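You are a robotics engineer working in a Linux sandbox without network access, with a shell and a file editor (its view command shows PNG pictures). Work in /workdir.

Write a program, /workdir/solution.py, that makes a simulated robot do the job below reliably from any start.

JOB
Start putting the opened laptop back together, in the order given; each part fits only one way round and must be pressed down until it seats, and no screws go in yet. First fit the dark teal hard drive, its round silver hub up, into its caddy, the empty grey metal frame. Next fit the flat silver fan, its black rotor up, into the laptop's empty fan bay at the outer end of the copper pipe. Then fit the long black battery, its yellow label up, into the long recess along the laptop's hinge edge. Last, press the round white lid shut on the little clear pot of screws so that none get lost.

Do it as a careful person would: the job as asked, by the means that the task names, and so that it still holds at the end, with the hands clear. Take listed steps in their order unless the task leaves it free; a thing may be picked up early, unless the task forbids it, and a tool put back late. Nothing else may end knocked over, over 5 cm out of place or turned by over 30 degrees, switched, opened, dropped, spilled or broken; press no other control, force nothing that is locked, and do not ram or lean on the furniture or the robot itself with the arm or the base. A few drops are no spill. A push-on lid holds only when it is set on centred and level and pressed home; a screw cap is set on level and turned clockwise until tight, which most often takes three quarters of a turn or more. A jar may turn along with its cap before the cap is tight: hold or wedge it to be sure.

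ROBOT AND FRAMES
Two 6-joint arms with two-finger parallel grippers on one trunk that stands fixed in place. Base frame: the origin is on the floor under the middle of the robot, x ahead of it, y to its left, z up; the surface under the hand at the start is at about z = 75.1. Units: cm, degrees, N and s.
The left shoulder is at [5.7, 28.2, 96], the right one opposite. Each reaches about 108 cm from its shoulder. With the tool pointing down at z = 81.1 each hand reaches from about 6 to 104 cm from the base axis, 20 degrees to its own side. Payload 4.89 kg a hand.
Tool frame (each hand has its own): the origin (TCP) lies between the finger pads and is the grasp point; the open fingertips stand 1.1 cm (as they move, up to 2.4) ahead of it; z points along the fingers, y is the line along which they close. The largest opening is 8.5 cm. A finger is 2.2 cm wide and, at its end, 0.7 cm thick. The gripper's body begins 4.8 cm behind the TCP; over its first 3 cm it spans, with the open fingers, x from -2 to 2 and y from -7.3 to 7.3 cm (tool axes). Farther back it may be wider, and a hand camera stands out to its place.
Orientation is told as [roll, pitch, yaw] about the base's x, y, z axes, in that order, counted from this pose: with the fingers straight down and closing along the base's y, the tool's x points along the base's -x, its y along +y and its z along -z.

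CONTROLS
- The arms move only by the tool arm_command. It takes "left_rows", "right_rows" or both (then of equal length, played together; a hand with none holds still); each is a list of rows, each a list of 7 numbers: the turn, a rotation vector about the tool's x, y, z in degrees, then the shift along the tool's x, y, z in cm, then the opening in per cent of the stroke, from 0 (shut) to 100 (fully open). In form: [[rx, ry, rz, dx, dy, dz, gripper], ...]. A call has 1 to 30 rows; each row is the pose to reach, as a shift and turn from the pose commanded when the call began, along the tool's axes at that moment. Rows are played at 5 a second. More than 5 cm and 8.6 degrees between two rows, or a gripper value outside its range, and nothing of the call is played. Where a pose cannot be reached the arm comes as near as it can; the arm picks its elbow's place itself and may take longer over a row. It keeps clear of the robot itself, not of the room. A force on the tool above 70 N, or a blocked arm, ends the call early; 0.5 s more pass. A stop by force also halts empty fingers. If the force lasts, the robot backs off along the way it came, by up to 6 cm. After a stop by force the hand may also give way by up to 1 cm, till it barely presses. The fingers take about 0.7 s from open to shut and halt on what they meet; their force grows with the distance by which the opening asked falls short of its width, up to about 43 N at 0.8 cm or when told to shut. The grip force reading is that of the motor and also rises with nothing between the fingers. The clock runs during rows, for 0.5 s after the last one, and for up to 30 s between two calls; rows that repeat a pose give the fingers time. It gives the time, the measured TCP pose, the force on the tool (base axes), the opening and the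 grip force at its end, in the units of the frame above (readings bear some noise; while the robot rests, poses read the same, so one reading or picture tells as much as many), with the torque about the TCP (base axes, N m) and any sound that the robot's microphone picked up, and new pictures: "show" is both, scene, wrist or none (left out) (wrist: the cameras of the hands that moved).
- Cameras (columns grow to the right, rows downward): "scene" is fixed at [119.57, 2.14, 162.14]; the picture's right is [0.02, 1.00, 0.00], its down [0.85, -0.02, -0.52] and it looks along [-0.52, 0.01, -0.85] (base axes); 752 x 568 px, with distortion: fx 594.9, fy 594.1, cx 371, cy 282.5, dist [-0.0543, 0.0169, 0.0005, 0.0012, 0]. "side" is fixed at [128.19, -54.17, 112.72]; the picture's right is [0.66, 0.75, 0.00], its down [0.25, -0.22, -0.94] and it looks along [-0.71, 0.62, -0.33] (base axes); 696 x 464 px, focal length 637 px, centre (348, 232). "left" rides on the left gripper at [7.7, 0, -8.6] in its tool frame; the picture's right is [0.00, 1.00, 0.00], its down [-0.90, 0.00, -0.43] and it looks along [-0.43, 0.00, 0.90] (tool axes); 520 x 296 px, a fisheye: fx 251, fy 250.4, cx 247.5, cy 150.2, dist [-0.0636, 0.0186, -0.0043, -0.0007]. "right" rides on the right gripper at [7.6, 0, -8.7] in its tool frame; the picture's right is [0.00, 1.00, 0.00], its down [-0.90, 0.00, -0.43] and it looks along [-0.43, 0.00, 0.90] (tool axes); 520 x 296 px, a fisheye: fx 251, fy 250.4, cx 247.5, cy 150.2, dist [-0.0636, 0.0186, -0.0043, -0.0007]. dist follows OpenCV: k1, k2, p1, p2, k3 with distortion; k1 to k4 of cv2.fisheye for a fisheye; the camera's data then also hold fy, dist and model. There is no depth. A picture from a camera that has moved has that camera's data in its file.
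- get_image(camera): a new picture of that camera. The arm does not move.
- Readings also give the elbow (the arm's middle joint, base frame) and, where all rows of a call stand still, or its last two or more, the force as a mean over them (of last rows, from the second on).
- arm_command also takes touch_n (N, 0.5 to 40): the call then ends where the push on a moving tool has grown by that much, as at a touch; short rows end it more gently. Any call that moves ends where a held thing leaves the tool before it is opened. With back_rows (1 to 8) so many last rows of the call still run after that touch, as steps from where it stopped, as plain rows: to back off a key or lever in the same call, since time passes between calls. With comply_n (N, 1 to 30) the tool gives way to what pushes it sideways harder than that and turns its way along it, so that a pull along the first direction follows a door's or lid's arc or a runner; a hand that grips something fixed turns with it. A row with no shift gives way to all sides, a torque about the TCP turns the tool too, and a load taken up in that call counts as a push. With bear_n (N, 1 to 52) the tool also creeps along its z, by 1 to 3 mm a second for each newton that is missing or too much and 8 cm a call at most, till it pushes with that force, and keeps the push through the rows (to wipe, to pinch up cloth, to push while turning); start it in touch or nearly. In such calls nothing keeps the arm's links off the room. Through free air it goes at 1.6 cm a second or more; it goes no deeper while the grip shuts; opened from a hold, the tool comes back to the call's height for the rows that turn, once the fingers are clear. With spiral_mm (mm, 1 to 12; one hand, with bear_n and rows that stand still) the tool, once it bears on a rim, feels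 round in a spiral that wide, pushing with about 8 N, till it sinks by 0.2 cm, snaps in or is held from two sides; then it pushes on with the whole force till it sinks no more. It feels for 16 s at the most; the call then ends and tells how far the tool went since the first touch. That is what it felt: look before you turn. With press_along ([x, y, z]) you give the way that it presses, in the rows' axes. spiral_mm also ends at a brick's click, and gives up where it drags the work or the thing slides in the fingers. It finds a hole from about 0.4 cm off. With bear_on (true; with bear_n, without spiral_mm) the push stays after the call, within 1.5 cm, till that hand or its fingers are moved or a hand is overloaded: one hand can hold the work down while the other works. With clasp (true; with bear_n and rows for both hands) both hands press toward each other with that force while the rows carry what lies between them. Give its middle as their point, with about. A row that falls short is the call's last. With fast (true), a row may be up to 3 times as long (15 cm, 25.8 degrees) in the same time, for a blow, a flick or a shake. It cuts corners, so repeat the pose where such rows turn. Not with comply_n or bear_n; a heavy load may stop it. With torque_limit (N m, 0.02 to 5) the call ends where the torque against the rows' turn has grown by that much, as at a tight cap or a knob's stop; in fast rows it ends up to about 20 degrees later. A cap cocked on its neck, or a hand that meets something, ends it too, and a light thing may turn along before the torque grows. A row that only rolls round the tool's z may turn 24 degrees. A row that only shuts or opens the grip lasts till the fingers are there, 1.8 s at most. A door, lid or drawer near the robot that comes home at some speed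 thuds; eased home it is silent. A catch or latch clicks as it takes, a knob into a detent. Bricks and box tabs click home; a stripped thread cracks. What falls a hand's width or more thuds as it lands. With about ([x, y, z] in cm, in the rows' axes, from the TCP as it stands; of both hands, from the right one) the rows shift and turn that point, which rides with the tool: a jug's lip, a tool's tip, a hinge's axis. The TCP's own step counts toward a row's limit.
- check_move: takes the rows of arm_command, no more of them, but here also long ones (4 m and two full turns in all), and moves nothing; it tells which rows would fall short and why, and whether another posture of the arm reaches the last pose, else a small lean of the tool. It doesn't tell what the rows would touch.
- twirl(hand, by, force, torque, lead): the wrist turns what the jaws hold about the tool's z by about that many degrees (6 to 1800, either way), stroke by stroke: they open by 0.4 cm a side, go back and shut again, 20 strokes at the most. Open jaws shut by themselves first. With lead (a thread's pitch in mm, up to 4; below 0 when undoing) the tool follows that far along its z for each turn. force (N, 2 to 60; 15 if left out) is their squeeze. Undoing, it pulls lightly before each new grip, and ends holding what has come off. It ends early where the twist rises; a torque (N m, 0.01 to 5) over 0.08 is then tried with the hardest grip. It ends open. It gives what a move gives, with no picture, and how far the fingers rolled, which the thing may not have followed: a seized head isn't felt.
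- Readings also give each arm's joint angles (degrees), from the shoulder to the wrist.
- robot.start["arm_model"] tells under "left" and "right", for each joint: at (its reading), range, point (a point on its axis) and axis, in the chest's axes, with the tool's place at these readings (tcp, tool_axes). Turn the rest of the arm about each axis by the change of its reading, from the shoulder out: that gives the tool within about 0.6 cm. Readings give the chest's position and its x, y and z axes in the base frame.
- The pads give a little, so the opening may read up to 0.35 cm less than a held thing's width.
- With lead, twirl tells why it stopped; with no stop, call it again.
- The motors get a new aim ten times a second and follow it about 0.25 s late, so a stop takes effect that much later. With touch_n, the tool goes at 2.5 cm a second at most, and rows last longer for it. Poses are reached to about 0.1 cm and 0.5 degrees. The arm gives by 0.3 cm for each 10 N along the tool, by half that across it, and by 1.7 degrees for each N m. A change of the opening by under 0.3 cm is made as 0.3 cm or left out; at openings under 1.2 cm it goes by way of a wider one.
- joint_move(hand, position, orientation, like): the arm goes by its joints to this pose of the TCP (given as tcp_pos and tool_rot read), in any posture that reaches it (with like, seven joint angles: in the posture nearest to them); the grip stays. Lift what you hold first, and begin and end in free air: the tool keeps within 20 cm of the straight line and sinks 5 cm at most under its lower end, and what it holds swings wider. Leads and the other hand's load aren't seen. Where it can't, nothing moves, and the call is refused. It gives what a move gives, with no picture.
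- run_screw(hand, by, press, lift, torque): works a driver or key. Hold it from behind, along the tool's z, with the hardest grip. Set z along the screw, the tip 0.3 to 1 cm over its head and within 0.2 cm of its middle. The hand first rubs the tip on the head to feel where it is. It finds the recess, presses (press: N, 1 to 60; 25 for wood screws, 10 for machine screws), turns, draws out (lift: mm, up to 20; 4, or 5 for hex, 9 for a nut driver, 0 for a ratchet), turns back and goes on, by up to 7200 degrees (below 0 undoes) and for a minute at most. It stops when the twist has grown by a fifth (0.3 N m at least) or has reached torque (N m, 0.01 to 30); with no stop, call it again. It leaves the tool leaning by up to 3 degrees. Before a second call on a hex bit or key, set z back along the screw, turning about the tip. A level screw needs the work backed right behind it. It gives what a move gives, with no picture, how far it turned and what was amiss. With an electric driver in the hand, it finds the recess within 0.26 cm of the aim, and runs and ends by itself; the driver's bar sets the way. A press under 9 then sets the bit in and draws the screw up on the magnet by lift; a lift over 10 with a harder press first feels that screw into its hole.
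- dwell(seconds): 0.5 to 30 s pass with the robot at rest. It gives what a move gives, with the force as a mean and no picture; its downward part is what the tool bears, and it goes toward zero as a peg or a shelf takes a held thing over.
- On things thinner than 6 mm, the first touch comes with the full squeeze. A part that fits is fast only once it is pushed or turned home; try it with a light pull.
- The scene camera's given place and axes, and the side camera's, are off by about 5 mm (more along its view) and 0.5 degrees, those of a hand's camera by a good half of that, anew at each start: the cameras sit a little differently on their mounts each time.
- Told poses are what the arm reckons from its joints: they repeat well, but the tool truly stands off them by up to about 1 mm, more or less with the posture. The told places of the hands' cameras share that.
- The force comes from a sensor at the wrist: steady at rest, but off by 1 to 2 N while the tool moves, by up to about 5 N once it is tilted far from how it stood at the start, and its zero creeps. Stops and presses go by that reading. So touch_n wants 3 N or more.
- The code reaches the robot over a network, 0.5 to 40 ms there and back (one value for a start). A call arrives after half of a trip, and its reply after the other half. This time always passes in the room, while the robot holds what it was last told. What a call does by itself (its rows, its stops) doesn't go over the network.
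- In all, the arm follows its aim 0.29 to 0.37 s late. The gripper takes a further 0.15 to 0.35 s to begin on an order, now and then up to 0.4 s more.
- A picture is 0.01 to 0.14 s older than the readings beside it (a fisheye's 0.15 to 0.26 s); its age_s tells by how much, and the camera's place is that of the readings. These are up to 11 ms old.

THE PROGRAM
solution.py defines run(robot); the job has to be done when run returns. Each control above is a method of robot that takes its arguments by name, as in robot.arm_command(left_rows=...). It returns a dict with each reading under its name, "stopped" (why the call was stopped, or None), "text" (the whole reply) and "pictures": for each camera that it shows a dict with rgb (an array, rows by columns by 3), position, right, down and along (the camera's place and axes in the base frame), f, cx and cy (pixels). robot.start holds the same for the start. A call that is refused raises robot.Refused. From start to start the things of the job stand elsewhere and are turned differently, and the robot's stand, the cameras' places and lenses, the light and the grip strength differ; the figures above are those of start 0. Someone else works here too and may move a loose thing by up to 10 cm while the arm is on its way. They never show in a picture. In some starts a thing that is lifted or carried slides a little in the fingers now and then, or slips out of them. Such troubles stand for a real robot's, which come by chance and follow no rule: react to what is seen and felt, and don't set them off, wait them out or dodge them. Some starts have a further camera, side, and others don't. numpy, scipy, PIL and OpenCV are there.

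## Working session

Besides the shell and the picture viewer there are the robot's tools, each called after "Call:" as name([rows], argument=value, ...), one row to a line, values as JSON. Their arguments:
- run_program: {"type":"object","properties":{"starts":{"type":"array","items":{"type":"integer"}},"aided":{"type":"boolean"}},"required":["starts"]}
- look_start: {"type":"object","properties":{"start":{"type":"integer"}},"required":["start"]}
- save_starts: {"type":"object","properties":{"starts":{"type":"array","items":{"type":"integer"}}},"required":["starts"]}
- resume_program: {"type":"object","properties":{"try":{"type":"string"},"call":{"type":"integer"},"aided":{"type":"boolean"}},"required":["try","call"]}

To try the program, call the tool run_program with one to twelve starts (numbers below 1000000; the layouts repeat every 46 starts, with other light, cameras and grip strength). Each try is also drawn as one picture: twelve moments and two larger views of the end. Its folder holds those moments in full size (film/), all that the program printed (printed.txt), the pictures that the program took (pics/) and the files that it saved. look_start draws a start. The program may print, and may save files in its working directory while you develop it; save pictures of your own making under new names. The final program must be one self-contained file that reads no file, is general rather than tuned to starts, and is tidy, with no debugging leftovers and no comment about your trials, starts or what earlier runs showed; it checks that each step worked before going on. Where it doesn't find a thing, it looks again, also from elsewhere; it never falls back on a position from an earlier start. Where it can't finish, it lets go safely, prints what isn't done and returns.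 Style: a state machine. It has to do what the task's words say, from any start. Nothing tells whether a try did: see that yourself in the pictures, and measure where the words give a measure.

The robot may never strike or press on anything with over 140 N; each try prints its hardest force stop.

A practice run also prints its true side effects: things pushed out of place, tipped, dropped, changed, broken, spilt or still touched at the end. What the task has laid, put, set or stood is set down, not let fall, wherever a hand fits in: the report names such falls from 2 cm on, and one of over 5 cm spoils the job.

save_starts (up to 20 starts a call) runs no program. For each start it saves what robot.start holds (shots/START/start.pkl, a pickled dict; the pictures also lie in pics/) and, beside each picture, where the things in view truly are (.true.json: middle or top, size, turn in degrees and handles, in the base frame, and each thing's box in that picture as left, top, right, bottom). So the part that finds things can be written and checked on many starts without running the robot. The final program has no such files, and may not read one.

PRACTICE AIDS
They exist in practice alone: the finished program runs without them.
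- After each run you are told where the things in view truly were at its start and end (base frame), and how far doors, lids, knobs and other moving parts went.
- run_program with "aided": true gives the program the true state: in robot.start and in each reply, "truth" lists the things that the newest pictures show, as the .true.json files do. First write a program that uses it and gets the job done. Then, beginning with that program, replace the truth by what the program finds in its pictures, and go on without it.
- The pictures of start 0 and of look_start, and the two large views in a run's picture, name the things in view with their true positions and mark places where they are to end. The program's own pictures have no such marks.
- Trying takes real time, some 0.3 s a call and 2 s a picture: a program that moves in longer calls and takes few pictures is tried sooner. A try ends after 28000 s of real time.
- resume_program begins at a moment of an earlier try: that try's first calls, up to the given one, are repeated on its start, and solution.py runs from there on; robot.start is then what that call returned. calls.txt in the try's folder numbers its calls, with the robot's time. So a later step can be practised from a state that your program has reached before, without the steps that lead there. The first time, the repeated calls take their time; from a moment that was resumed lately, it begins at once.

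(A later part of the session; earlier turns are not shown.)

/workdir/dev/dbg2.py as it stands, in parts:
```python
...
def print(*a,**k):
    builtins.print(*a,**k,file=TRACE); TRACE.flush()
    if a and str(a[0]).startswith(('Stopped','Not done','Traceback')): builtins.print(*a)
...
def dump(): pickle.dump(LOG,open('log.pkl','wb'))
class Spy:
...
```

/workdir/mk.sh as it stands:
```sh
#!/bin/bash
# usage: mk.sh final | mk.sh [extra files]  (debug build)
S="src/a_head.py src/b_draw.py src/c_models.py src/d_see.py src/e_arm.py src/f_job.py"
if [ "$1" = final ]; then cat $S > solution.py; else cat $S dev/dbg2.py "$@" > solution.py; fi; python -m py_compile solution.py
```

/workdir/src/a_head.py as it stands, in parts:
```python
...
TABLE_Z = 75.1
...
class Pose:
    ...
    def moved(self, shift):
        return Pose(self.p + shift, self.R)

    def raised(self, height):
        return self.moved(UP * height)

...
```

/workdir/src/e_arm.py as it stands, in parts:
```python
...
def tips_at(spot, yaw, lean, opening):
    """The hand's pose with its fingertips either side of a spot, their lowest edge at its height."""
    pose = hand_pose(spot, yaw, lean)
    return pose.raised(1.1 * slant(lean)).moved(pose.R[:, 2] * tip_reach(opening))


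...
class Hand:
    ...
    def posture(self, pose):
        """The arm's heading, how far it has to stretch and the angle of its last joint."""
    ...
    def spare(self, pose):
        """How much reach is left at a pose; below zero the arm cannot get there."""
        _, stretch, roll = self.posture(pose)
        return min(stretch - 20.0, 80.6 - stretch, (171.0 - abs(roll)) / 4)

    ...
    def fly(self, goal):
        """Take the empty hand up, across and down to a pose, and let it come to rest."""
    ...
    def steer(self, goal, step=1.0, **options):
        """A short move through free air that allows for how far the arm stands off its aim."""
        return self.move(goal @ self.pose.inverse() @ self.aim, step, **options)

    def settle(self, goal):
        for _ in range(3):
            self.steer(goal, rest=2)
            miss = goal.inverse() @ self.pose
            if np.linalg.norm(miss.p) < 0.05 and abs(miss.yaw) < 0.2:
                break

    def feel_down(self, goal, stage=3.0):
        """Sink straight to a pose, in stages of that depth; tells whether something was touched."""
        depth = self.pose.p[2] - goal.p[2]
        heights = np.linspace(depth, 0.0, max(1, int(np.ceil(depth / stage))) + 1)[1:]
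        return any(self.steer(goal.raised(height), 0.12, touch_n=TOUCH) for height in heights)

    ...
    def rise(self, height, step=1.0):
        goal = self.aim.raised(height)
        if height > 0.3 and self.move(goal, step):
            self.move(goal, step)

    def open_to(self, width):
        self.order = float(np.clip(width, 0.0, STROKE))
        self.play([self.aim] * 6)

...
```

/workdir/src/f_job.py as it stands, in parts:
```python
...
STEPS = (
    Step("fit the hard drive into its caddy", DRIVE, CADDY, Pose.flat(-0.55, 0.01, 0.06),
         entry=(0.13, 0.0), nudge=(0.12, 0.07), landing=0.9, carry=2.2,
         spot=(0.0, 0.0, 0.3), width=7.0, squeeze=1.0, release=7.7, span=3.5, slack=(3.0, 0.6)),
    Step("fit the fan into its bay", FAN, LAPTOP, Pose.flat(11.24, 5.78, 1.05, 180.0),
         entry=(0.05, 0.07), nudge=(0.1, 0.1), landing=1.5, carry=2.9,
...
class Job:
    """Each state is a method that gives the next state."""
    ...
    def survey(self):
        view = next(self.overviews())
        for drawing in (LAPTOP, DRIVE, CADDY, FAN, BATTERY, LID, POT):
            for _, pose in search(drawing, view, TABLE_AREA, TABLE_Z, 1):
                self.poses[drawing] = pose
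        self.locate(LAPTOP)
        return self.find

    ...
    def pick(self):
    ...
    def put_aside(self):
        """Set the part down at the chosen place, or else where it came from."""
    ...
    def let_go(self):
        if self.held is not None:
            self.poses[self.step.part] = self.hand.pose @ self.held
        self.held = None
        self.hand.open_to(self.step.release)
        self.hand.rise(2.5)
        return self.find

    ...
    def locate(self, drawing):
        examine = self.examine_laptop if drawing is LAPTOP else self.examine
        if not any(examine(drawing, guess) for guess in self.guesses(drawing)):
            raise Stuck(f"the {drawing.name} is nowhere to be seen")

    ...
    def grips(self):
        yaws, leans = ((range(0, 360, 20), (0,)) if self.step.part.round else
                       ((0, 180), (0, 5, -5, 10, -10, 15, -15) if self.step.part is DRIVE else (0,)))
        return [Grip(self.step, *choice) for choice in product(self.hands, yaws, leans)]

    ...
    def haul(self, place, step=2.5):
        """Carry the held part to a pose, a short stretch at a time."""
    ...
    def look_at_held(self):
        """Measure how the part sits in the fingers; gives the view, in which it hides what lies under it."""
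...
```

Call:
run_program(starts=[101,69,110])

```text
start 101: the program ran to its end; ended at 618 s after 386 calls; force stops 0; side effects: none; picture: runs/024_start101/film.png
truly, at the start (base frame, cm): drive caddy middle [79.4, -14.8, 75.4], turned -120.0 degrees; opened laptop middle [44.6, 13.3, 76.5], turned -89.0 degrees; screw pot middle [55.3, -9.0, 76.1], turned -90.0 degrees; 4 GB memory module middle [50.9, 21.2, 76.6], turned -89.0 degrees; solid state drive middle [70.5, -33.0, 75.4], turned -98.0 degrees; copper heat sink middle [42.3, 24.5, 76.6], turned -89.0 degrees; 8 GB memory module middle [77.0, -40.0, 75.2], turned -78.0 degrees; wireless card middle [41.8, 18.1, 76.7], turned -89.0 degrees; laptop screen lid middle [44.7, 13.3, 75.3], turned to -0.0 degrees (shut 0.0, open 130.0); laptop charging plug middle [91.5, -28.9, 75.5], turned 0.0 degrees; laptop battery middle [63.6, 11.4, 75.5], turned -90.0 degrees; hard drive middle [74.0, 18.0, 75.4], turned 0.0 degrees; screw pot lid middle [52.0, -18.0, 75.4], turned -90.0 degrees; charger lead middle [92.9, -49.9, 75.3]; small cross-head screwdriver middle [100.0, -31.7, 75.8], turned -90.0 degrees; toothbrush middle [49.9, -8.3, 75.8], turned 23.0 degrees
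truly, at the end (base frame, cm): drive caddy middle [79.4, -14.8, 75.4], turned -120.0 degrees; opened laptop middle [44.6, 13.3, 76.5], turned -89.0 degrees; screw pot middle [55.3, -9.0, 76.1], turned -90.0 degrees; laptop battery middle [63.6, 11.4, 75.5], turned -90.0 degrees; hard drive middle [74.0, 18.0, 75.4], turned 0.0 degrees; 4 GB memory module middle [50.9, 21.2, 76.6], turned -89.0 degrees; heat sink screw middle [48.2, 19.2, 76.7], turned -89.0 degrees; laptop screen lid middle [44.7, 13.3, 75.3], turned to -0.0 degrees (shut 0.0, open 130.0); heat sink screw middle [45.3, 19.2, 76.7], turned -89.0 degrees; heat sink screw middle [48.2, 24.4, 76.7], turned -89.0 degrees; heat sink screw middle [45.4, 24.3, 76.7], turned -89.0 degrees; wireless card middle [41.8, 18.1, 76.7], turned -89.0 degrees; toothbrush middle [49.9, -8.3, 75.8], turned 23.0 degrees; fan rotor middle [86.0, 16.0, 75.4], turned to 0.0 degrees (shut 0.0, open 360.0); laptop fan middle [86.6, 15.8, 75.4], turned -90.0 degrees; wireless card screw middle [40.3, 18.0, 76.6], turned -89.0 degrees
truly, parts that move: laptop screen lid turns from 0 (shut) to 130 (open) degrees: -0 at the start, -0 to -0 on the way, -0 at the end; erase button slides from 0 (shut) to 2 (open) mm: -0 at the start, -0 to -0 on the way, -0 at the end; fan rotor turns from 0 (shut) to 360 (open) degrees: 0 at the start, 0 to 0 on the way, 0 at the end
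(0.15, 1.0) ['SLIP', 'SLIP', 'SLIP', 'SLIP', 'SLIP', 'SLIP']
(0.05, 1.0) ['SLIP', 'SLIP', 'SLIP', 'SLIP', 'SLIP', 'SLIP']
(0.05, 0.5) ['ok w3.28 g30 t0.0 z-2.40', 'ok w3.23 g27 t0.0 z-2.44', 'ok w3.28 g32 t0.0 z-2.41', 'ok w3.36 g35 t0.0 z-2.27', 'ok w3.28 g31 t0.4 z-2.42', 'ok w3.36 g35 t0.3 z-2.27']

start 69: the program ran to its end; ended at 715 s after 436 calls; force stops 0; side effects: none; picture: runs/024_start69/film.png
truly, at the start (base frame, cm): drive caddy middle [92.4, -5.5, 75.4], turned 121.0 degrees; opened laptop middle [49.6, 13.3, 76.5], turned -89.0 degrees; screw pot middle [60.3, -9.0, 76.1], turned -90.0 degrees; 4 GB memory module middle [55.9, 21.2, 76.6], turned -89.0 degrees; screw pot lid middle [57.0, -18.0, 75.4], turned -90.0 degrees; copper heat sink middle [47.3, 24.5, 76.6], turned -89.0 degrees; steel parts dish middle [90.0, 33.0, 76.6], turned -90.0 degrees; hard drive middle [79.0, 18.0, 75.4], turned 0.0 degrees; toothbrush middle [54.9, -8.3, 75.8], turned 23.0 degrees; solid state drive middle [75.5, -33.0, 75.4], turned -98.0 degrees; laptop battery middle [68.6, 11.4, 75.5], turned -90.0 degrees; wireless card middle [46.8, 18.1, 76.7], turned -89.0 degrees; wireless card screw middle [45.3, 18.0, 76.6], turned -89.0 degrees; laptop screen lid middle [49.7, 13.3, 75.3], turned to -0.0 degrees (shut 0.0, open 130.0); 8 GB memory module middle [82.0, -40.0, 75.2], turned -78.0 degrees; fan rotor middle [91.0, 16.0, 75.4], turned to 0.0 degrees (shut 0.0, open 360.0)
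truly, at the end (base frame, cm): drive caddy middle [92.4, -5.5, 75.4], turned 121.0 degrees; opened laptop middle [49.6, 13.3, 76.5], turned -89.0 degrees; screw pot middle [60.3, -9.0, 76.1], turned -90.0 degrees; laptop battery middle [70.9, 27.9, 75.5], turned -90.0 degrees; hard drive middle [79.0, 18.0, 75.4], turned 0.0 degrees; steel parts dish middle [90.0, 33.0, 76.6], turned -90.0 degrees; 4 GB memory module middle [55.9, 21.2, 76.6], turned -89.0 degrees; heat sink screw middle [53.2, 24.4, 76.7], turned -89.0 degrees; heat sink screw middle [53.2, 19.2, 76.7], turned -89.0 degrees; heat sink screw middle [50.4, 24.3, 76.7], turned -89.0 degrees; fan rotor middle [91.0, 16.0, 75.4], turned to 0.0 degrees (shut 0.0, open 360.0); heat sink screw middle [50.3, 19.2, 76.7], turned -89.0 degrees; laptop fan middle [91.6, 15.8, 75.4], turned -90.0 degrees; copper heat sink middle [47.3, 24.5, 76.6], turned -89.0 degrees; wireless card middle [46.8, 18.1, 76.7], turned -89.0 degrees; laptop screen lid middle [49.7, 13.3, 75.3], turned to -0.0 degrees (shut 0.0, open 130.0)
truly, parts that move: laptop screen lid turns from 0 (shut) to 130 (open) degrees: -0 at the start, -0 to -0 on the way, -0 at the end; fan rotor turns from 0 (shut) to 360 (open) degrees: 0 at the start, 0 to 0 on the way, 0 at the end
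(0.15, 1.0) ['SLIP', 'SLIP', 'SLIP', 'SLIP', 'SLIP', 'SLIP']
(0.05, 1.0) ['ok w3.24 g47 t0.2 z-2.42', 'ok w3.36 g56 t0.1 z-2.27', 'ok w3.24 g48 t0.1 z-2.46', 'ok w3.24 g48 t0.3 z-2.44', 'SLIP']
(0.05, 0.5) ['ok w3.24 g28 t0.4 z-2.38', 'ok w3.29 g30 t0.4 z-2.38', 'ok w3.36 g33 t0.4 z-2.33', 'ok w3.29 g30 t0.3 z-2.37', 'SLIP', 'SLIP']

start 110: the program ran to its end; ended at 741 s after 440 calls; force stops 0; side effects: none; picture: runs/024_start110/film.png
truly, at the start (base frame, cm): drive caddy middle [84.1, -12.8, 75.4], turned 9.0 degrees; opened laptop middle [44.6, 13.3, 76.5], turned -89.0 degrees; screw pot middle [55.3, -9.0, 76.1], turned -90.0 degrees; screw pot lid middle [52.0, -18.0, 75.4], turned -90.0 degrees; toothbrush middle [49.9, -8.3, 75.8], turned 23.0 degrees; steel parts dish middle [85.0, 33.0, 76.6], turned -90.0 degrees; solid state drive middle [70.5, -33.0, 75.4], turned -98.0 degrees; hard drive middle [74.0, 18.0, 75.4], turned 0.0 degrees; 4 GB memory module middle [50.9, 21.2, 76.6], turned -89.0 degrees; laptop battery middle [63.6, 11.4, 75.5], turned -90.0 degrees; fan rotor middle [86.0, 16.0, 75.4], turned to 0.0 degrees (shut 0.0, open 360.0); copper heat sink middle [42.3, 24.5, 76.6], turned -89.0 degrees; laptop fan middle [86.6, 15.8, 75.4], turned -90.0 degrees; 8 GB memory module middle [77.0, -40.0, 75.2], turned -78.0 degrees; wireless card middle [41.8, 18.1, 76.7], turned -89.0 degrees; cleaning cloth middle [98.5, 29.2, 75.1], its own corners [[90.5, 33.1, 75.1], [90.7, 33.1, 75.2], [106.5, 32.7, 75.2], [106.4, 32.8, 75.1]], 54% lying open
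truly, at the end (base frame, cm): drive caddy middle [84.1, -12.8, 75.4], turned 9.0 degrees; opened laptop middle [44.6, 13.3, 76.5], turned -89.0 degrees; screw pot middle [55.3, -9.0, 76.1], turned -90.0 degrees; laptop battery middle [63.7, 11.4, 75.5], turned -90.0 degrees; hard drive middle [74.0, 18.0, 75.4], turned 0.0 degrees; 4 GB memory module middle [50.9, 21.2, 76.6], turned -89.0 degrees; heat sink screw middle [48.2, 19.2, 76.7], turned -89.0 degrees; laptop screen lid middle [44.7, 13.3, 75.3], turned to -0.0 degrees (shut 0.0, open 130.0); heat sink screw middle [45.3, 19.2, 76.7], turned -89.0 degrees; heat sink screw middle [48.2, 24.4, 76.7], turned -89.0 degrees; wireless card middle [41.8, 18.1, 76.7], turned -89.0 degrees; toothbrush middle [49.9, -8.3, 75.8], turned 23.0 degrees; fan rotor middle [86.0, 16.0, 75.4], turned to 0.0 degrees (shut 0.0, open 360.0); laptop fan middle [86.6, 15.8, 75.4], turned -90.0 degrees; wireless card screw middle [40.3, 18.0, 76.6], turned -89.0 degrees; copper heat sink middle [42.3, 24.5, 76.6], turned -89.0 degrees
truly, parts that move: fan rotor turns from 0 (shut) to 360 (open) degrees: 0 at the start, 0 to 0 on the way, 0 at the end; laptop screen lid turns from 0 (shut) to 130 (open) degrees: -0 at the start, -0 to -0 on the way, -0 at the end
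(0.15, 1.0) ['ok w3.28 g44 t0.1 z-2.46', 'SLIP', 'ok w3.28 g48 t0.3 z-2.46', 'SLIP', 'SLIP', 'ok w3.28 g48 t0.3 z-2.48']
(0.05, 1.0) ['ok w3.35 g50 t0.3 z-2.31', 'SLIP', 'SLIP', 'SLIP', 'SLIP', 'ok w3.35 g48 t0.3 z-2.33']
(0.05, 0.5) ['ok w3.24 g29 t0.1 z-2.42', 'ok w3.24 g24 t0.2 z-2.34', 'ok w3.28 g29 t0.1 z-2.28', 'ok w3.24 g29 t0.5 z-2.34', 'ok w3.31 g29 t0.2 z-2.32']
```

```bash
cd /workdir; cat > dev/x6.py <<'EOF'

def run(robot):
    import builtins
    R=Spy(robot); J=Job(R)
    try:
        J.survey()
        for S,variants in ((STEPS[0],((.3,1.0),(.3,.5),(.3,.28))),(STEPS[1],((.12,1.0),(.12,.5),(.12,.28))),(STEPS[2],((.08,.28),))):
          J.todo=[S]; res={}; J.home=None
          for rnd in range(5):
            for z,sq in variants:
              S.spot=(*S.spot[:2],z); S.squeeze=sq
              J.tries.clear(); J.failures.clear()
              J.views={}; J.locate(S.part)
              gs=[g for g in J.grips() if g.hand.side=='left' and g.lean==0 and g.spare(J.poses[S.part])>0]
              J.grip=min(gs,key=lambda g:abs(g.hand.posture(J.poses[S.part]@g.grasp)[2])); J.aside=None
              out='ok'; tt=CLOCK[0]
              try:
                st=J.pick()
                if st.__name__!='carry': out='nopick'
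                else:
                    g=R.last['left_grasp_force'] if 'left_grasp_force' in R.last else 0
                    p=J.poses[S.part]
                    for _ in range(3):
                        J.haul(p.moved([-1,-7,0])); J.haul(p)
                    J.look_at_held(); out='ok w%.2f g%.0f t%.1f'%(J.hand.opening,g,J.held.tilt)
                    J.put_aside()
              except Slipped: out='SLIP'
              J.let_go()
              res.setdefault((z,sq),[]).append(out)
          for k,v in res.items(): builtins.print(S.part.name,k,v)
    except Exception: traceback.print_exc()
    dump()
EOF
./mk.sh dev/x6.py
```

```text
(no output)
```

Call:
run_program(starts=[111,102,110])

```text
start 111: the program ran to its end; ended at 1570 s after 1001 calls; force stops 0; side effects: none; picture: runs/025_start111/film.png
truly, at the start (base frame, cm): drive caddy middle [79.0, -1.4, 75.4], turned 151.0 degrees; opened laptop middle [44.6, 18.3, 76.5], turned -89.0 degrees; screw pot middle [55.3, -4.0, 76.1], turned -90.0 degrees; screw pot lid middle [52.0, -13.0, 75.4], turned -90.0 degrees; hard drive middle [74.0, 23.0, 75.4], turned 0.0 degrees; steel parts dish middle [85.0, 38.0, 76.6], turned -90.0 degrees; toothbrush middle [49.9, -3.3, 75.8], turned 23.0 degrees; laptop battery middle [63.6, 16.4, 75.5], turned -90.0 degrees; 4 GB memory module middle [50.9, 26.2, 76.6], turned -89.0 degrees; fan rotor middle [86.0, 21.0, 75.4], turned to 0.0 degrees (shut 0.0, open 360.0); laptop fan middle [86.6, 20.8, 75.4], turned -90.0 degrees; solid state drive middle [70.5, -28.0, 75.4], turned -98.0 degrees; heat sink screw middle [45.4, 29.3, 76.7], turned -89.0 degrees; heat sink screw middle [45.3, 24.2, 76.7], turned -89.0 degrees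; copper heat sink middle [42.3, 29.5, 76.6], turned -89.0 degrees; cleaning cloth middle [98.5, 34.2, 75.1], its own corners [[90.5, 38.1, 75.1], [90.7, 38.1, 75.2], [106.5, 37.7, 75.2], [106.4, 37.8, 75.1]], 54% lying open
truly, at the end (base frame, cm): drive caddy middle [79.0, -1.4, 75.4], turned 151.0 degrees; opened laptop middle [44.6, 18.3, 76.5], turned -89.0 degrees; screw pot middle [55.3, -4.0, 76.1], turned -90.0 degrees; laptop battery middle [65.0, 16.3, 75.5], turned -89.0 degrees; hard drive middle [74.0, 23.0, 75.4], turned 0.0 degrees; 4 GB memory module middle [50.9, 26.2, 76.6], turned -89.0 degrees; heat sink screw middle [48.2, 24.2, 76.7], turned -89.0 degrees; laptop screen lid middle [44.7, 18.3, 75.3], turned to -0.0 degrees (shut 0.0, open 130.0); heat sink screw middle [45.3, 24.2, 76.7], turned -89.0 degrees; heat sink screw middle [48.2, 29.4, 76.7], turned -89.0 degrees; toothbrush middle [49.9, -3.3, 75.8], turned 23.0 degrees; wireless card middle [41.8, 23.1, 76.7], turned -89.0 degrees; heat sink screw middle [45.4, 29.3, 76.7], turned -89.0 degrees; fan rotor middle [85.5, 13.8, 75.4], turned to -0.5 degrees (shut 0.0, open 360.0); laptop fan middle [86.0, 13.5, 75.4], turned -97.0 degrees; wireless card screw middle [40.3, 23.0, 76.6], turned -89.0 degrees
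truly, parts that move: fan rotor turns from 0 (shut) to 360 (open) degrees: 0 at the start, -0.8 to 0.1 on the way, -0.5 at the end; laptop screen lid turns from 0 (shut) to 130 (open) degrees: -0 at the start, -0 to -0 on the way, -0 at the end
hard drive (0.3, 1.0) ['ok w6.95 g43 t0.3', 'SLIP', 'SLIP', 'ok w6.98 g43 t0.1', 'ok w6.95 g44 t0.4']
hard drive (0.3, 0.5) ['SLIP', 'SLIP', 'SLIP', 'SLIP', 'ok w6.95 g21 t0.2']
hard drive (0.3, 0.28) ['ok w6.84 g19 t0.1', 'ok w6.98 g19 t0.5', 'ok w6.95 g20 t0.0', 'ok w6.95 g18 t0.2', 'ok w6.98 g19 t0.2']
fan (0.12, 1.0) ['SLIP', 'ok w7.20 g43 t2.2', 'ok w7.24 g44 t0.1', 'ok w7.24 g44 t0.3', 'ok w7.24 g44 t0.2']
fan (0.12, 0.5) ['ok w7.24 g20 t0.1', 'ok w7.24 g24 t0.6', 'ok w7.24 g20 t0.1', 'ok w7.24 g24 t0.4', 'ok w7.24 g24 t0.2']
fan (0.12, 0.28) ['ok w6.95 g18 t0.4', 'ok w6.95 g17 t0.9', 'ok w6.95 g0 t0.2', 'ok w6.95 g18 t0.1', 'ok w6.95 g18 t0.4']
battery (0.08, 0.28) ['ok w3.31 g19 t0.3', 'ok w2.99 g0 t18.4', 'ok w3.31 g18 t0.1', 'ok w3.31 g18 t0.5', 'ok w2.88 g0 t18.7']

start 102: the program ran to its end; ended at 662 s after 445 calls; force stops 0; side effects: none; picture: runs/025_start102/film.png
truly, at the start (base frame, cm): drive caddy middle [78.8, -19.5, 75.4], turned 22.0 degrees; opened laptop middle [49.6, 8.3, 76.5], turned -89.0 degrees; screw pot middle [60.3, -14.0, 76.1], turned -90.0 degrees; 4 GB memory module middle [55.9, 16.2, 76.6], turned -89.0 degrees; wireless card middle [46.8, 13.1, 76.7], turned -89.0 degrees; copper heat sink middle [47.3, 19.5, 76.6], turned -89.0 degrees; laptop screen lid middle [49.7, 8.3, 75.3], turned to -0.0 degrees (shut 0.0, open 130.0); laptop battery middle [68.6, 6.4, 75.5], turned -90.0 degrees; hard drive middle [79.0, 13.0, 75.4], turned 0.0 degrees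; toothbrush middle [54.9, -13.3, 75.8], turned 23.0 degrees; laptop charger cord middle [74.3, -77.2, 77.6]
truly, at the end (base frame, cm): drive caddy middle [78.8, -19.5, 75.4], turned 22.0 degrees; opened laptop middle [49.6, 8.3, 76.5], turned -89.0 degrees; screw pot middle [60.3, -14.0, 76.1], turned -90.0 degrees; fan rotor middle [90.4, 5.0, 75.4], turned to -0.5 degrees (shut 0.0, open 360.0); laptop fan middle [91.0, 4.8, 75.4], turned -91.0 degrees; paste spreader middle [104.0, -1.8, 75.4], turned -86.0 degrees; hard drive middle [79.1, 12.9, 75.4], turned -1.0 degrees; caddy screw middle [90.0, 26.0, 76.3], turned -90.0 degrees; fan screw middle [88.5, 26.5, 76.3], turned -90.0 degrees; laptop battery middle [68.6, 6.4, 75.5], turned -90.0 degrees; thermal paste tin middle [104.5, -16.0, 75.7], turned -90.0 degrees; caddy screw middle [92.0, 28.0, 76.3], turned -90.0 degrees; steel parts dish middle [90.0, 28.0, 76.6], turned -90.0 degrees; cleaning cloth middle [103.5, 24.2, 75.1], its own corners [[95.5, 28.1, 75.1], [95.7, 28.1, 75.2], [111.5, 27.7, 75.2], [111.4, 27.8, 75.1]], 54% lying open; caddy screw middle [88.0, 28.0, 76.3], turned -90.0 degrees; fan screw middle [91.5, 29.5, 76.3], turned -90.0 degrees
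truly, parts that move: laptop screen lid turns from 0 (shut) to 130 (open) degrees: -0 at the start, -0 to -0 on the way, -0 at the end; fan rotor turns from 0 (shut) to 360 (open) degrees: 0 at the start, -0.5 to 0.1 on the way, -0.5 at the end
hard drive (0.3, 1.0) ['ok w6.96 g41 t0.2', 'SLIP', 'SLIP', 'ok w6.96 g41 t0.1', 'ok w6.96 g41 t0.1']
hard drive (0.3, 0.5) ['ok w6.96 g21 t0.5', 'ok w6.96 g18 t0.6', 'SLIP', 'SLIP', 'ok w6.96 g20 t0.2']
hard drive (0.3, 0.28) ['ok w6.73 g18 t0.4', 'ok w6.96 g19 t0.2', 'ok w6.96 g18 t0.3', 'ok w6.96 g18 t0.4', 'ok w6.96 g18 t0.2']
Traceback (most recent call last):
  File "solution.py", line 1353, in run
    J.grip=min(gs,key=lambda g:abs(g.hand.posture(J.poses[S.part]@g.grasp)[2])); J.aside=None
           ~~~^^^^^^^^^^^^^^^^^^^^^^^^^^^^^^^^^^^^^^^^^^^^^^^^^^^^^^^^^^^^^^^^^
ValueError: min() iterable argument is empty

start 110: the program ran to its end; ended at 1644 s after 1023 calls; force stops 0; side effects: none; picture: runs/025_start110/film.png
truly, at the start (base frame, cm): drive caddy middle [84.1, -12.8, 75.4], turned 9.0 degrees; opened laptop middle [44.6, 13.3, 76.5], turned -89.0 degrees; screw pot middle [55.3, -9.0, 76.1], turned -90.0 degrees; screw pot lid middle [52.0, -18.0, 75.4], turned -90.0 degrees; toothbrush middle [49.9, -8.3, 75.8], turned 23.0 degrees; steel parts dish middle [85.0, 33.0, 76.6], turned -90.0 degrees; solid state drive middle [70.5, -33.0, 75.4], turned -98.0 degrees; hard drive middle [74.0, 18.0, 75.4], turned 0.0 degrees; 4 GB memory module middle [50.9, 21.2, 76.6], turned -89.0 degrees; laptop battery middle [63.6, 11.4, 75.5], turned -90.0 degrees; fan rotor middle [86.0, 16.0, 75.4], turned to 0.0 degrees (shut 0.0, open 360.0); copper heat sink middle [42.3, 24.5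, 76.6], turned -89.0 degrees; laptop fan middle [86.6, 15.8, 75.4], turned -90.0 degrees; 8 GB memory module middle [77.0, -40.0, 75.2], turned -78.0 degrees; wireless card middle [41.8, 18.1, 76.7], turned -89.0 degrees; cleaning cloth middle [98.5, 29.2, 75.1], its own corners [[90.5, 33.1, 75.1], [90.7, 33.1, 75.2], [106.5, 32.7, 75.2], [106.4, 32.8, 75.1]], 54% lying open
truly, at the end (base frame, cm): drive caddy middle [84.1, -12.8, 75.4], turned 9.0 degrees; opened laptop middle [44.6, 13.3, 76.5], turned -89.0 degrees; screw pot middle [55.3, -9.0, 76.1], turned -90.0 degrees; laptop battery middle [63.7, 11.4, 75.5], turned -90.0 degrees; hard drive middle [74.0, 18.0, 75.4], turned 0.0 degrees; 4 GB memory module middle [50.9, 21.2, 76.6], turned -89.0 degrees; laptop screen lid middle [44.7, 13.3, 75.3], turned to -0.0 degrees (shut 0.0, open 130.0); wireless card middle [41.8, 18.1, 76.7], turned -89.0 degrees; toothbrush middle [49.9, -8.3, 75.8], turned 23.0 degrees; fan rotor middle [85.9, 16.2, 75.4], turned to 0.7 degrees (shut 0.0, open 360.0); laptop fan middle [86.5, 16.0, 75.4], turned -92.0 degrees; copper heat sink middle [42.3, 24.5, 76.6], turned -89.0 degrees; steel parts dish middle [85.0, 33.0, 76.6], turned -90.0 degrees; screw pot lid middle [52.0, -18.0, 75.4], turned -90.0 degrees; paste spreader middle [99.0, 3.2, 75.4], turned -86.0 degrees; cleaning cloth middle [98.5, 29.2, 75.1], its own corners [[90.5, 33.1, 75.1], [90.7, 33.1, 75.2], [106.5, 32.7, 75.2], [106.4, 32.8, 75.1]], 54% lying open
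truly, parts that move: fan rotor turns from 0 (shut) to 360 (open) degrees: 0 at the start, 0 to 0.8 on the way, 0.7 at the end; laptop screen lid turns from 0 (shut) to 130 (open) degrees: -0 at the start, -0 to -0 on the way, -0 at the end
hard drive (0.3, 1.0) ['SLIP', 'ok w6.96 g43 t0.1', 'SLIP', 'ok w6.96 g43 t0.4', 'ok w6.96 g42 t0.1']
hard drive (0.3, 0.5) ['SLIP', 'ok w6.96 g24 t0.4', 'SLIP', 'SLIP', 'SLIP']
hard drive (0.3, 0.28) ['ok w6.96 g20 t0.3', 'ok w6.72 g19 t0.2', 'ok w6.84 g19 t0.4', 'ok w6.84 g20 t0.3', 'ok w6.96 g19 t0.2']
fan (0.12, 1.0) ['SLIP', 'ok w7.24 g43 t0.0', 'ok w7.24 g41 t0.3', 'SLIP', 'ok w7.24 g44 t0.6']
fan (0.12, 0.5) ['ok w7.24 g24 t1.1', 'ok w7.24 g24 t0.0', 'ok w7.20 g24 t2.3', 'ok w7.24 g24 t0.4', 'ok w7.24 g23 t0.1']
fan (0.12, 0.28) ['ok w6.96 g18 t0.3', 'ok w6.88 g18 t0.1', 'ok w6.96 g18 t0.2', 'ok w6.96 g0 t0.2', 'ok w6.92 g0 t0.2']
battery (0.08, 0.28) ['ok w3.24 g18 t0.6', 'ok w3.31 g19 t0.1', 'ok w2.92 g18 t17.1', 'ok w2.96 g18 t0.0', 'ok w3.24 g19 t0.1']
```

```bash
cd /workdir; for s in 110 111; do grep -E "PICK|HELD|STOP|LET_GO|feel" runs/025_start$s/trace.txt | cut -c1-120 | awk '/PICK hard/{printf "\n%s ",$1; n=0} /PICK fan/{exit} /feel/{if(n==0)printf "tip %s ",$(NF-6); n++} /HELD/{printf "H(%s %s %s %s) ",$3,$4,$5,$8} /STOP/{printf "STOP %s row %s ",$2,$7} /LET_GO/{printf "LG %s %s",$1,$2}'; done; echo; sed -n 5,22p runs/025_start110/trace.txt | cut -c1-200
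```

```text
t38 tip 0.01 H((-0.12 0.07 -2.02 t0.1)) STOP t60 row 5 LG t62 c33
t72 tip F H((0.01 0.03 -1.99 t0.0)) STOP t94 row 4 LG t95 c57
t105 tip F H((-0.04 0.06 -1.97 t0.3)) H((-0.00 0.06 -1.97 t0.3)) LG t142 c87
t150 tip F H((0.03 0.06 -1.92 t0.1)) H((-0.01 0.04 -1.92 t0.1)) LG t189 c117
t196 tip 0.03 H((0.06 0.04 -1.99 t0.4)) H((0.07 0.06 -1.99 t0.4)) LG t234 c146
t242 tip 0.03 H((0.07 0.05 -1.90 t0.2)) STOP t263 row 6 H((0.07 0.05 -1.90 t0.2)) LG t283 c178
t291 tip F H((-0.05 0.03 -1.96 t0.2)) STOP t308 row 6 LG t309 c196
t317 tip F H((-0.03 0.04 -1.93 t0.3)) STOP t336 row 6 LG t337 c216
t345 tip F H((-0.09 0.06 -1.97 t0.4)) STOP t369 row 4 H((-0.09 0.06 -1.97 t0.4)) LG t390 c249
t401 tip F H((0.05 0.07 -1.98 t0.4)) H((0.01 0.05 -1.98 t0.4)) LG t441 c282
t449 tip F H((0.02 0.07 -1.90 t0.4)) STOP t475 row 5 LG t476 c306
t487 tip F H((0.01 0.08 -1.91 t0.3)) STOP t511 row 6 H((0.01 0.08 -1.91 t0.3)) LG t527 c340
t535 tip F H((0.06 0.07 -1.96 t0.1)) H((0.07 0.06 -1.96 t0.1)) LG t570 c367
t577 tip F H((0.05 0.06 -1.92 t0.3)) STOP t595 row 6 LG t596 c386
t604 tip F H((-0.05 0.07 -1.96 t0.2)) H((-0.02 0.04 -1.96 t0.2)) LG t645 c417
t37 tip -0.04 H((0.09 0.03 -1.93 t0.3)) H((0.07 0.05 -1.93 t0.3)) LG t75 c40
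t82 tip -0.03 H((-0.02 0.00 -1.98 t0.1)) STOP t107 row 4 LG t108 c64
t115 tip -0.02 H((-0.03 0.02 -1.93 t0.1)) STOP t139 row 3 H((-0.03 0.02 -1.93 t0.1)) LG t152 c94
t163 tip -0.02 H((0.03 -0.00 -1.93 t0.4)) STOP t182 row 6 LG t183 c117
t191 tip -0.06 H((0.00 0.02 -1.93 t0.5)) STOP t207 row 5 LG t208 c136
t216 tip 0.01 H((0.04 0.03 -1.95 t0.5)) H((0.06 0.03 -1.95 t0.5)) LG t254 c165
t261 tip -0.05 H((-0.03 -0.01 -1.94 t0.4)) STOP t285 row 6 LG t286 c188
t294 tip -0.04 H((0.04 0.03 -1.91 t0.0)) STOP t309 row 5 LG t310 c206
t321 tip -0.05 H((0.09 0.02 -1.94 t0.0)) H((0.08 0.01 -1.94 t0.0)) LG t359 c239
t366 tip -0.04 H((-0.02 0.01 -1.97 t0.1)) H((-0.05 0.02 -1.97 t0.1)) LG t401 c267
t408 tip F H((0.05 -0.01 -1.92 t0.1)) STOP t424 row 6 LG t425 c285
t432 tip -0.04 H((0.05 -0.01 -1.92 t0.2)) H((0.09 0.03 -1.93 t0.2)) LG t469 c314
t477 tip F H((-0.03 0.02 -1.94 t0.4)) H((0.01 -0.00 -1.95 t0.4)) LG t513 c343
t520 tip -0.05 H((-0.00 0.00 -1.91 t0.2)) H((-0.04 0.03 -1.92 t0.2)) LG t557 c373
t566 tip -0.05 H((0.04 0.03 -1.91 t0.2)) H((0.02 0.04 -1.91 t0.2)) LG t603 c403
     v5 hard drive (73.98 17.95 75.10 | -0.00 t0.0) fit 0.96 shown 1.00 moved 0.01 
     feel True off goal (0.02 -0.04 0.21 | -0.20 t0.0) tip 0.01 F [0.2 0.1 0.9] w 8.12
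     v6 hard drive (73.98 17.97 75.10 | -0.03 t0.0) fit 0.98 shown 1.00 moved 0.02 
     v7 HELD (-0.12 0.07 -2.02 | 0.10 t0.1) [0.95, 0.93, 0.93, 0.93]
      >> t60 STOP stopped in row 5 (left hand): the held thing left the tool; the commanded pose is now the measured o
t62 c33 LET_GO hard drive [left] held (-0.12 0.07 -2.02 | 0.10 t0.1) w 6.04 miss (-7.72 26.01 2.15 | -7.30 t0.1)
     v8 REC hard drive (73.60 15.69 75.10 | -0.01 t0.0) fit 0.99 shown 1.00 [0.09, 0.98, 0.99, 0.15, 0.15, 0.98, 0.99, 0.16]
     v9 REC hard drive (73.61 15.69 75.10 | 0.00 t0.0) fit 0.99 shown 1.00 [0.99, 0.99, 0.99, 0.99, 0.15, 0.16, 0.99, 0.99, 0.18]
t72 c41 PICK hard drive [left] left 0 0 spare 18.9 -4.6 aside None
     v10 hard drive (73.63 15.70 75.10 | -0.07 t0.0) fit 0.99 shown 1.00 moved 0.02 
     feel True off goal (-0.01 0.00 0.21 | -0.23 t0.0) tip 0.01 F [ 0.4 -0.2  1.8] w 8.12
     v11 hard drive (73.63 15.70 75.10 | -0.09 t0.0) fit 1.00 shown 1.00 moved 0.00 
     v12 HELD (0.01 0.03 -1.99 | 0.01 t0.0) [0.99, 0.98, 0.98, 0.98]
      >> t94 STOP stopped in row 4 (left hand): the held thing left the tool; the commanded pose is now the measured o
t95 c57 LET_GO hard drive [left] held (0.01 0.03 -1.99 | 0.01 t0.0) w 6.44 miss (-8.23 23.81 2.17 | -7.79 t0.0)
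     v13 REC hard drive (73.11 12.02 75.10 | -0.37 t0.0) fit 1.00 shown 1.00 [0.08, 0.99, 1.0, 0.13, 0.12, 0.98, 1.0, 0.1]
     v14 REC hard drive (73.16 12.05 75.10 | -0.36 t0.0) fit 0.98 shown 1.00 [0.99, 0.98, 0.99, 0.98, 0.12, 0.11, 0.99, 0.98, 0.12]
t105 c65 PICK hard drive [left] left 0 0 spare 17.9 -4.6 aside None
```

```bash
cd /workdir && cat > dev/x5.py <<'EOF'

def run(robot):
    import builtins
    R=Spy(robot); J=Job(R); J.survey(); H=J.hand
    for S,xs in ((STEPS[0],(0.0,-2.5,2.5)),(STEPS[1],(-0.8,-2.2))):
      J.todo=[S]
      for x in xs:
        J.locate(S.part); B=J.poses[S.part]; W=S.width; y=S.spot[1]
        H.order=W+.8
        H.fly((B@tips_at((x,y,0.1),0,0,W)).raised(2.0))
        H.steer((B@tips_at((x,y,0.1),0,0,W)).raised(.5)); H.feel_down((B@tips_at((x,y,0.1),0,0,W)).raised(-.8)); z0=H.tip_z
        line=[]
        for h in (0.1,0.25,0.35,0.45,0.52,0.6,0.67):
            H.open_to(W+.8)
            H.settle((B@tips_at((x,y,h),0,0,W)).raised(z0-TABLE_Z))
            H.open_to(W-.55); g=R.last['left_grasp_force']
            line.append('h%.2f w%.2f g%.0f Fz%.0f'%(H.tip_z-z0,H.opening,g,H.force[2]))
        builtins.print(S.part.name,x,' | '.join(line))
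        H.open_to(W+.8); H.rise(2)
    dump()
EOF
./mk.sh dev/x5.py
```

```text
(no output)
```

Call:
resume_program(try="025_start110", call=1)

```text
start 110: the program ran to its end; ended at 382 s after 209 calls; force stops 0; side effects: none; picture: runs/026_start110/film.png
truly, at the start (base frame, cm): drive caddy middle [84.1, -12.8, 75.4], turned 9.0 degrees; opened laptop middle [44.6, 13.3, 76.5], turned -89.0 degrees; screw pot middle [55.3, -9.0, 76.1], turned -90.0 degrees; screw pot lid middle [52.0, -18.0, 75.4], turned -90.0 degrees; toothbrush middle [49.9, -8.3, 75.8], turned 23.0 degrees; steel parts dish middle [85.0, 33.0, 76.6], turned -90.0 degrees; solid state drive middle [70.5, -33.0, 75.4], turned -98.0 degrees; hard drive middle [74.0, 18.0, 75.4], turned 0.0 degrees; 4 GB memory module middle [50.9, 21.2, 76.6], turned -89.0 degrees; laptop battery middle [63.6, 11.4, 75.5], turned -90.0 degrees; fan rotor middle [86.0, 16.0, 75.4], turned to 0.0 degrees (shut 0.0, open 360.0); copper heat sink middle [42.3, 24.5, 76.6], turned -89.0 degrees; laptop fan middle [86.6, 15.8, 75.4], turned -90.0 degrees; 8 GB memory module middle [77.0, -40.0, 75.2], turned -78.0 degrees; wireless card middle [41.8, 18.1, 76.7], turned -89.0 degrees; cleaning cloth middle [98.5, 29.2, 75.1], its own corners [[90.5, 33.1, 75.1], [90.7, 33.1, 75.2], [106.5, 32.7, 75.2], [106.4, 32.8, 75.1]], 54% lying open
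truly, at the end (base frame, cm): drive caddy middle [84.1, -12.8, 75.4], turned 9.0 degrees; opened laptop middle [44.6, 13.3, 76.5], turned -89.0 degrees; screw pot middle [55.3, -9.0, 76.1], turned -90.0 degrees; laptop fan middle [86.9, 15.7, 75.4], turned -93.0 degrees; fan rotor middle [86.3, 15.9, 75.4], turned to 0.5 degrees (shut 0.0, open 360.0); hard drive middle [74.2, 18.0, 75.4], turned 0.0 degrees; caddy screw middle [85.0, 31.0, 76.3], turned -90.0 degrees; fan screw middle [83.5, 31.5, 76.3], turned -90.0 degrees; caddy screw middle [87.0, 33.0, 76.3], turned -90.0 degrees; steel parts dish middle [85.0, 33.0, 76.6], turned -90.0 degrees; caddy screw middle [83.0, 33.0, 76.3], turned -90.0 degrees; fan screw middle [86.5, 34.5, 76.3], turned -90.0 degrees; cleaning cloth middle [98.5, 29.2, 75.1], its own corners [[90.5, 33.1, 75.1], [90.7, 33.1, 75.2], [106.5, 32.7, 75.2], [106.4, 32.8, 75.1]], 54% lying open; caddy screw middle [85.0, 35.0, 76.3], turned -90.0 degrees; paste spreader middle [99.0, 3.2, 75.4], turned -86.0 degrees; laptop battery middle [63.6, 11.4, 75.5], turned -90.0 degrees
truly, parts that move: fan rotor turns from 0 (shut) to 360 (open) degrees: 0 at the start, 0 to 0.5 on the way, 0.5 at the end; laptop screen lid turns from 0 (shut) to 130 (open) degrees: -0 at the start, -0 to -0 on the way, -0 at the end
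hard drive 0.0 h0.03 w6.96 g25 Fz0 | h0.27 w6.96 g29 Fz0 | h0.36 w6.99 g29 Fz0 | h0.60 w6.47 g2 Fz7 | h0.63 w6.47 g1 Fz5 | h0.65 w6.47 g0 Fz4 | h0.67 w6.47 g1 Fz3
hard drive -2.5 h0.12 w6.96 g29 Fz1 | h0.23 w6.99 g30 Fz-0 | h0.35 w6.96 g29 Fz1 | h0.65 w6.47 g2 Fz7 | h0.66 w6.47 g1 Fz6 | h0.66 w6.47 g1 Fz5 | h0.67 w6.47 g0 Fz3
hard drive 2.5 h0.14 w6.99 g24 Fz1 | h0.23 w6.96 g29 Fz1 | h0.32 w6.99 g29 Fz1 | h0.43 w6.99 g29 Fz0 | h0.67 w6.53 g1 Fz6 | h0.66 w6.53 g0 Fz4 | h0.66 w6.53 g0 Fz3
fan -0.8 h0.10 w7.24 g24 Fz0 | h0.32 w7.24 g24 Fz3 | h0.41 w7.24 g24 Fz0 | h0.43 w7.24 g25 Fz0 | h0.64 w6.76 g1 Fz5 | h0.67 w6.76 g1 Fz4 | h0.65 w6.76 g1 Fz4
fan -2.2 h0.08 w7.24 g29 Fz0 | h0.21 w7.24 g24 Fz0 | h0.41 w7.24 g24 Fz1 | h0.40 w7.20 g24 Fz1 | h0.67 w6.76 g2 Fz6 | h0.67 w6.76 g1 Fz4 | h0.67 w6.76 g1 Fz4
```

```bash
cd /workdir; cat > dev/x6.py <<'EOF'

def run(robot):
    import builtins
    R=Spy(robot); J=Job(R)
    haul=J.haul; SP=[2.5]
    J.haul=lambda place,step=2.5: haul(place,min(step,SP[0]))
    try:
        J.survey()
        for S,variants in ((STEPS[0],((.3,1.0,.4),(.18,1.0,2.5),(.05,1.0,2.5),(.18,.7,.6))),):
          J.todo=[S]; res={}; J.home=None
          for rnd in range(6):
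            for z,sq,sp in variants:
              S.spot=(*S.spot[:2],z); S.squeeze=sq; SP[0]=sp
              J.tries.clear(); J.failures.clear()
              J.views={}; J.locate(S.part)
              gs=[g for g in J.grips() if g.hand.side=='left' and g.lean==0 and g.spare(J.poses[S.part])>0]
              J.grip=min(gs,key=lambda g:abs(g.hand.posture(J.poses[S.part]@g.grasp)[2])); J.aside=None
              out='ok'; tt=CLOCK[0]; k=-1
              try:
                st=J.pick()
                if st.__name__!='carry': out='nopick'
                else:
                    p=J.home.raised(2.2)
                    for k in range(3):
                        J.haul(p.moved([-1,-7,0])); J.haul(p)
                    J.look_at_held(); out='ok w%.2f z%.2f'%(J.hand.opening,J.held.p[2])
                    J.put_aside()
              except Slipped: out='SLIP%d z%.2f'%(k,J.held.p[2])
              J.let_go()
              res.setdefault((z,sq,sp),[]).append(out)
          for k,v in res.items(): builtins.print(S.part.name,k,v)
    except Exception: traceback.print_exc()
    dump()
EOF
./mk.sh dev/x6.py
```

```text
(no output)
```

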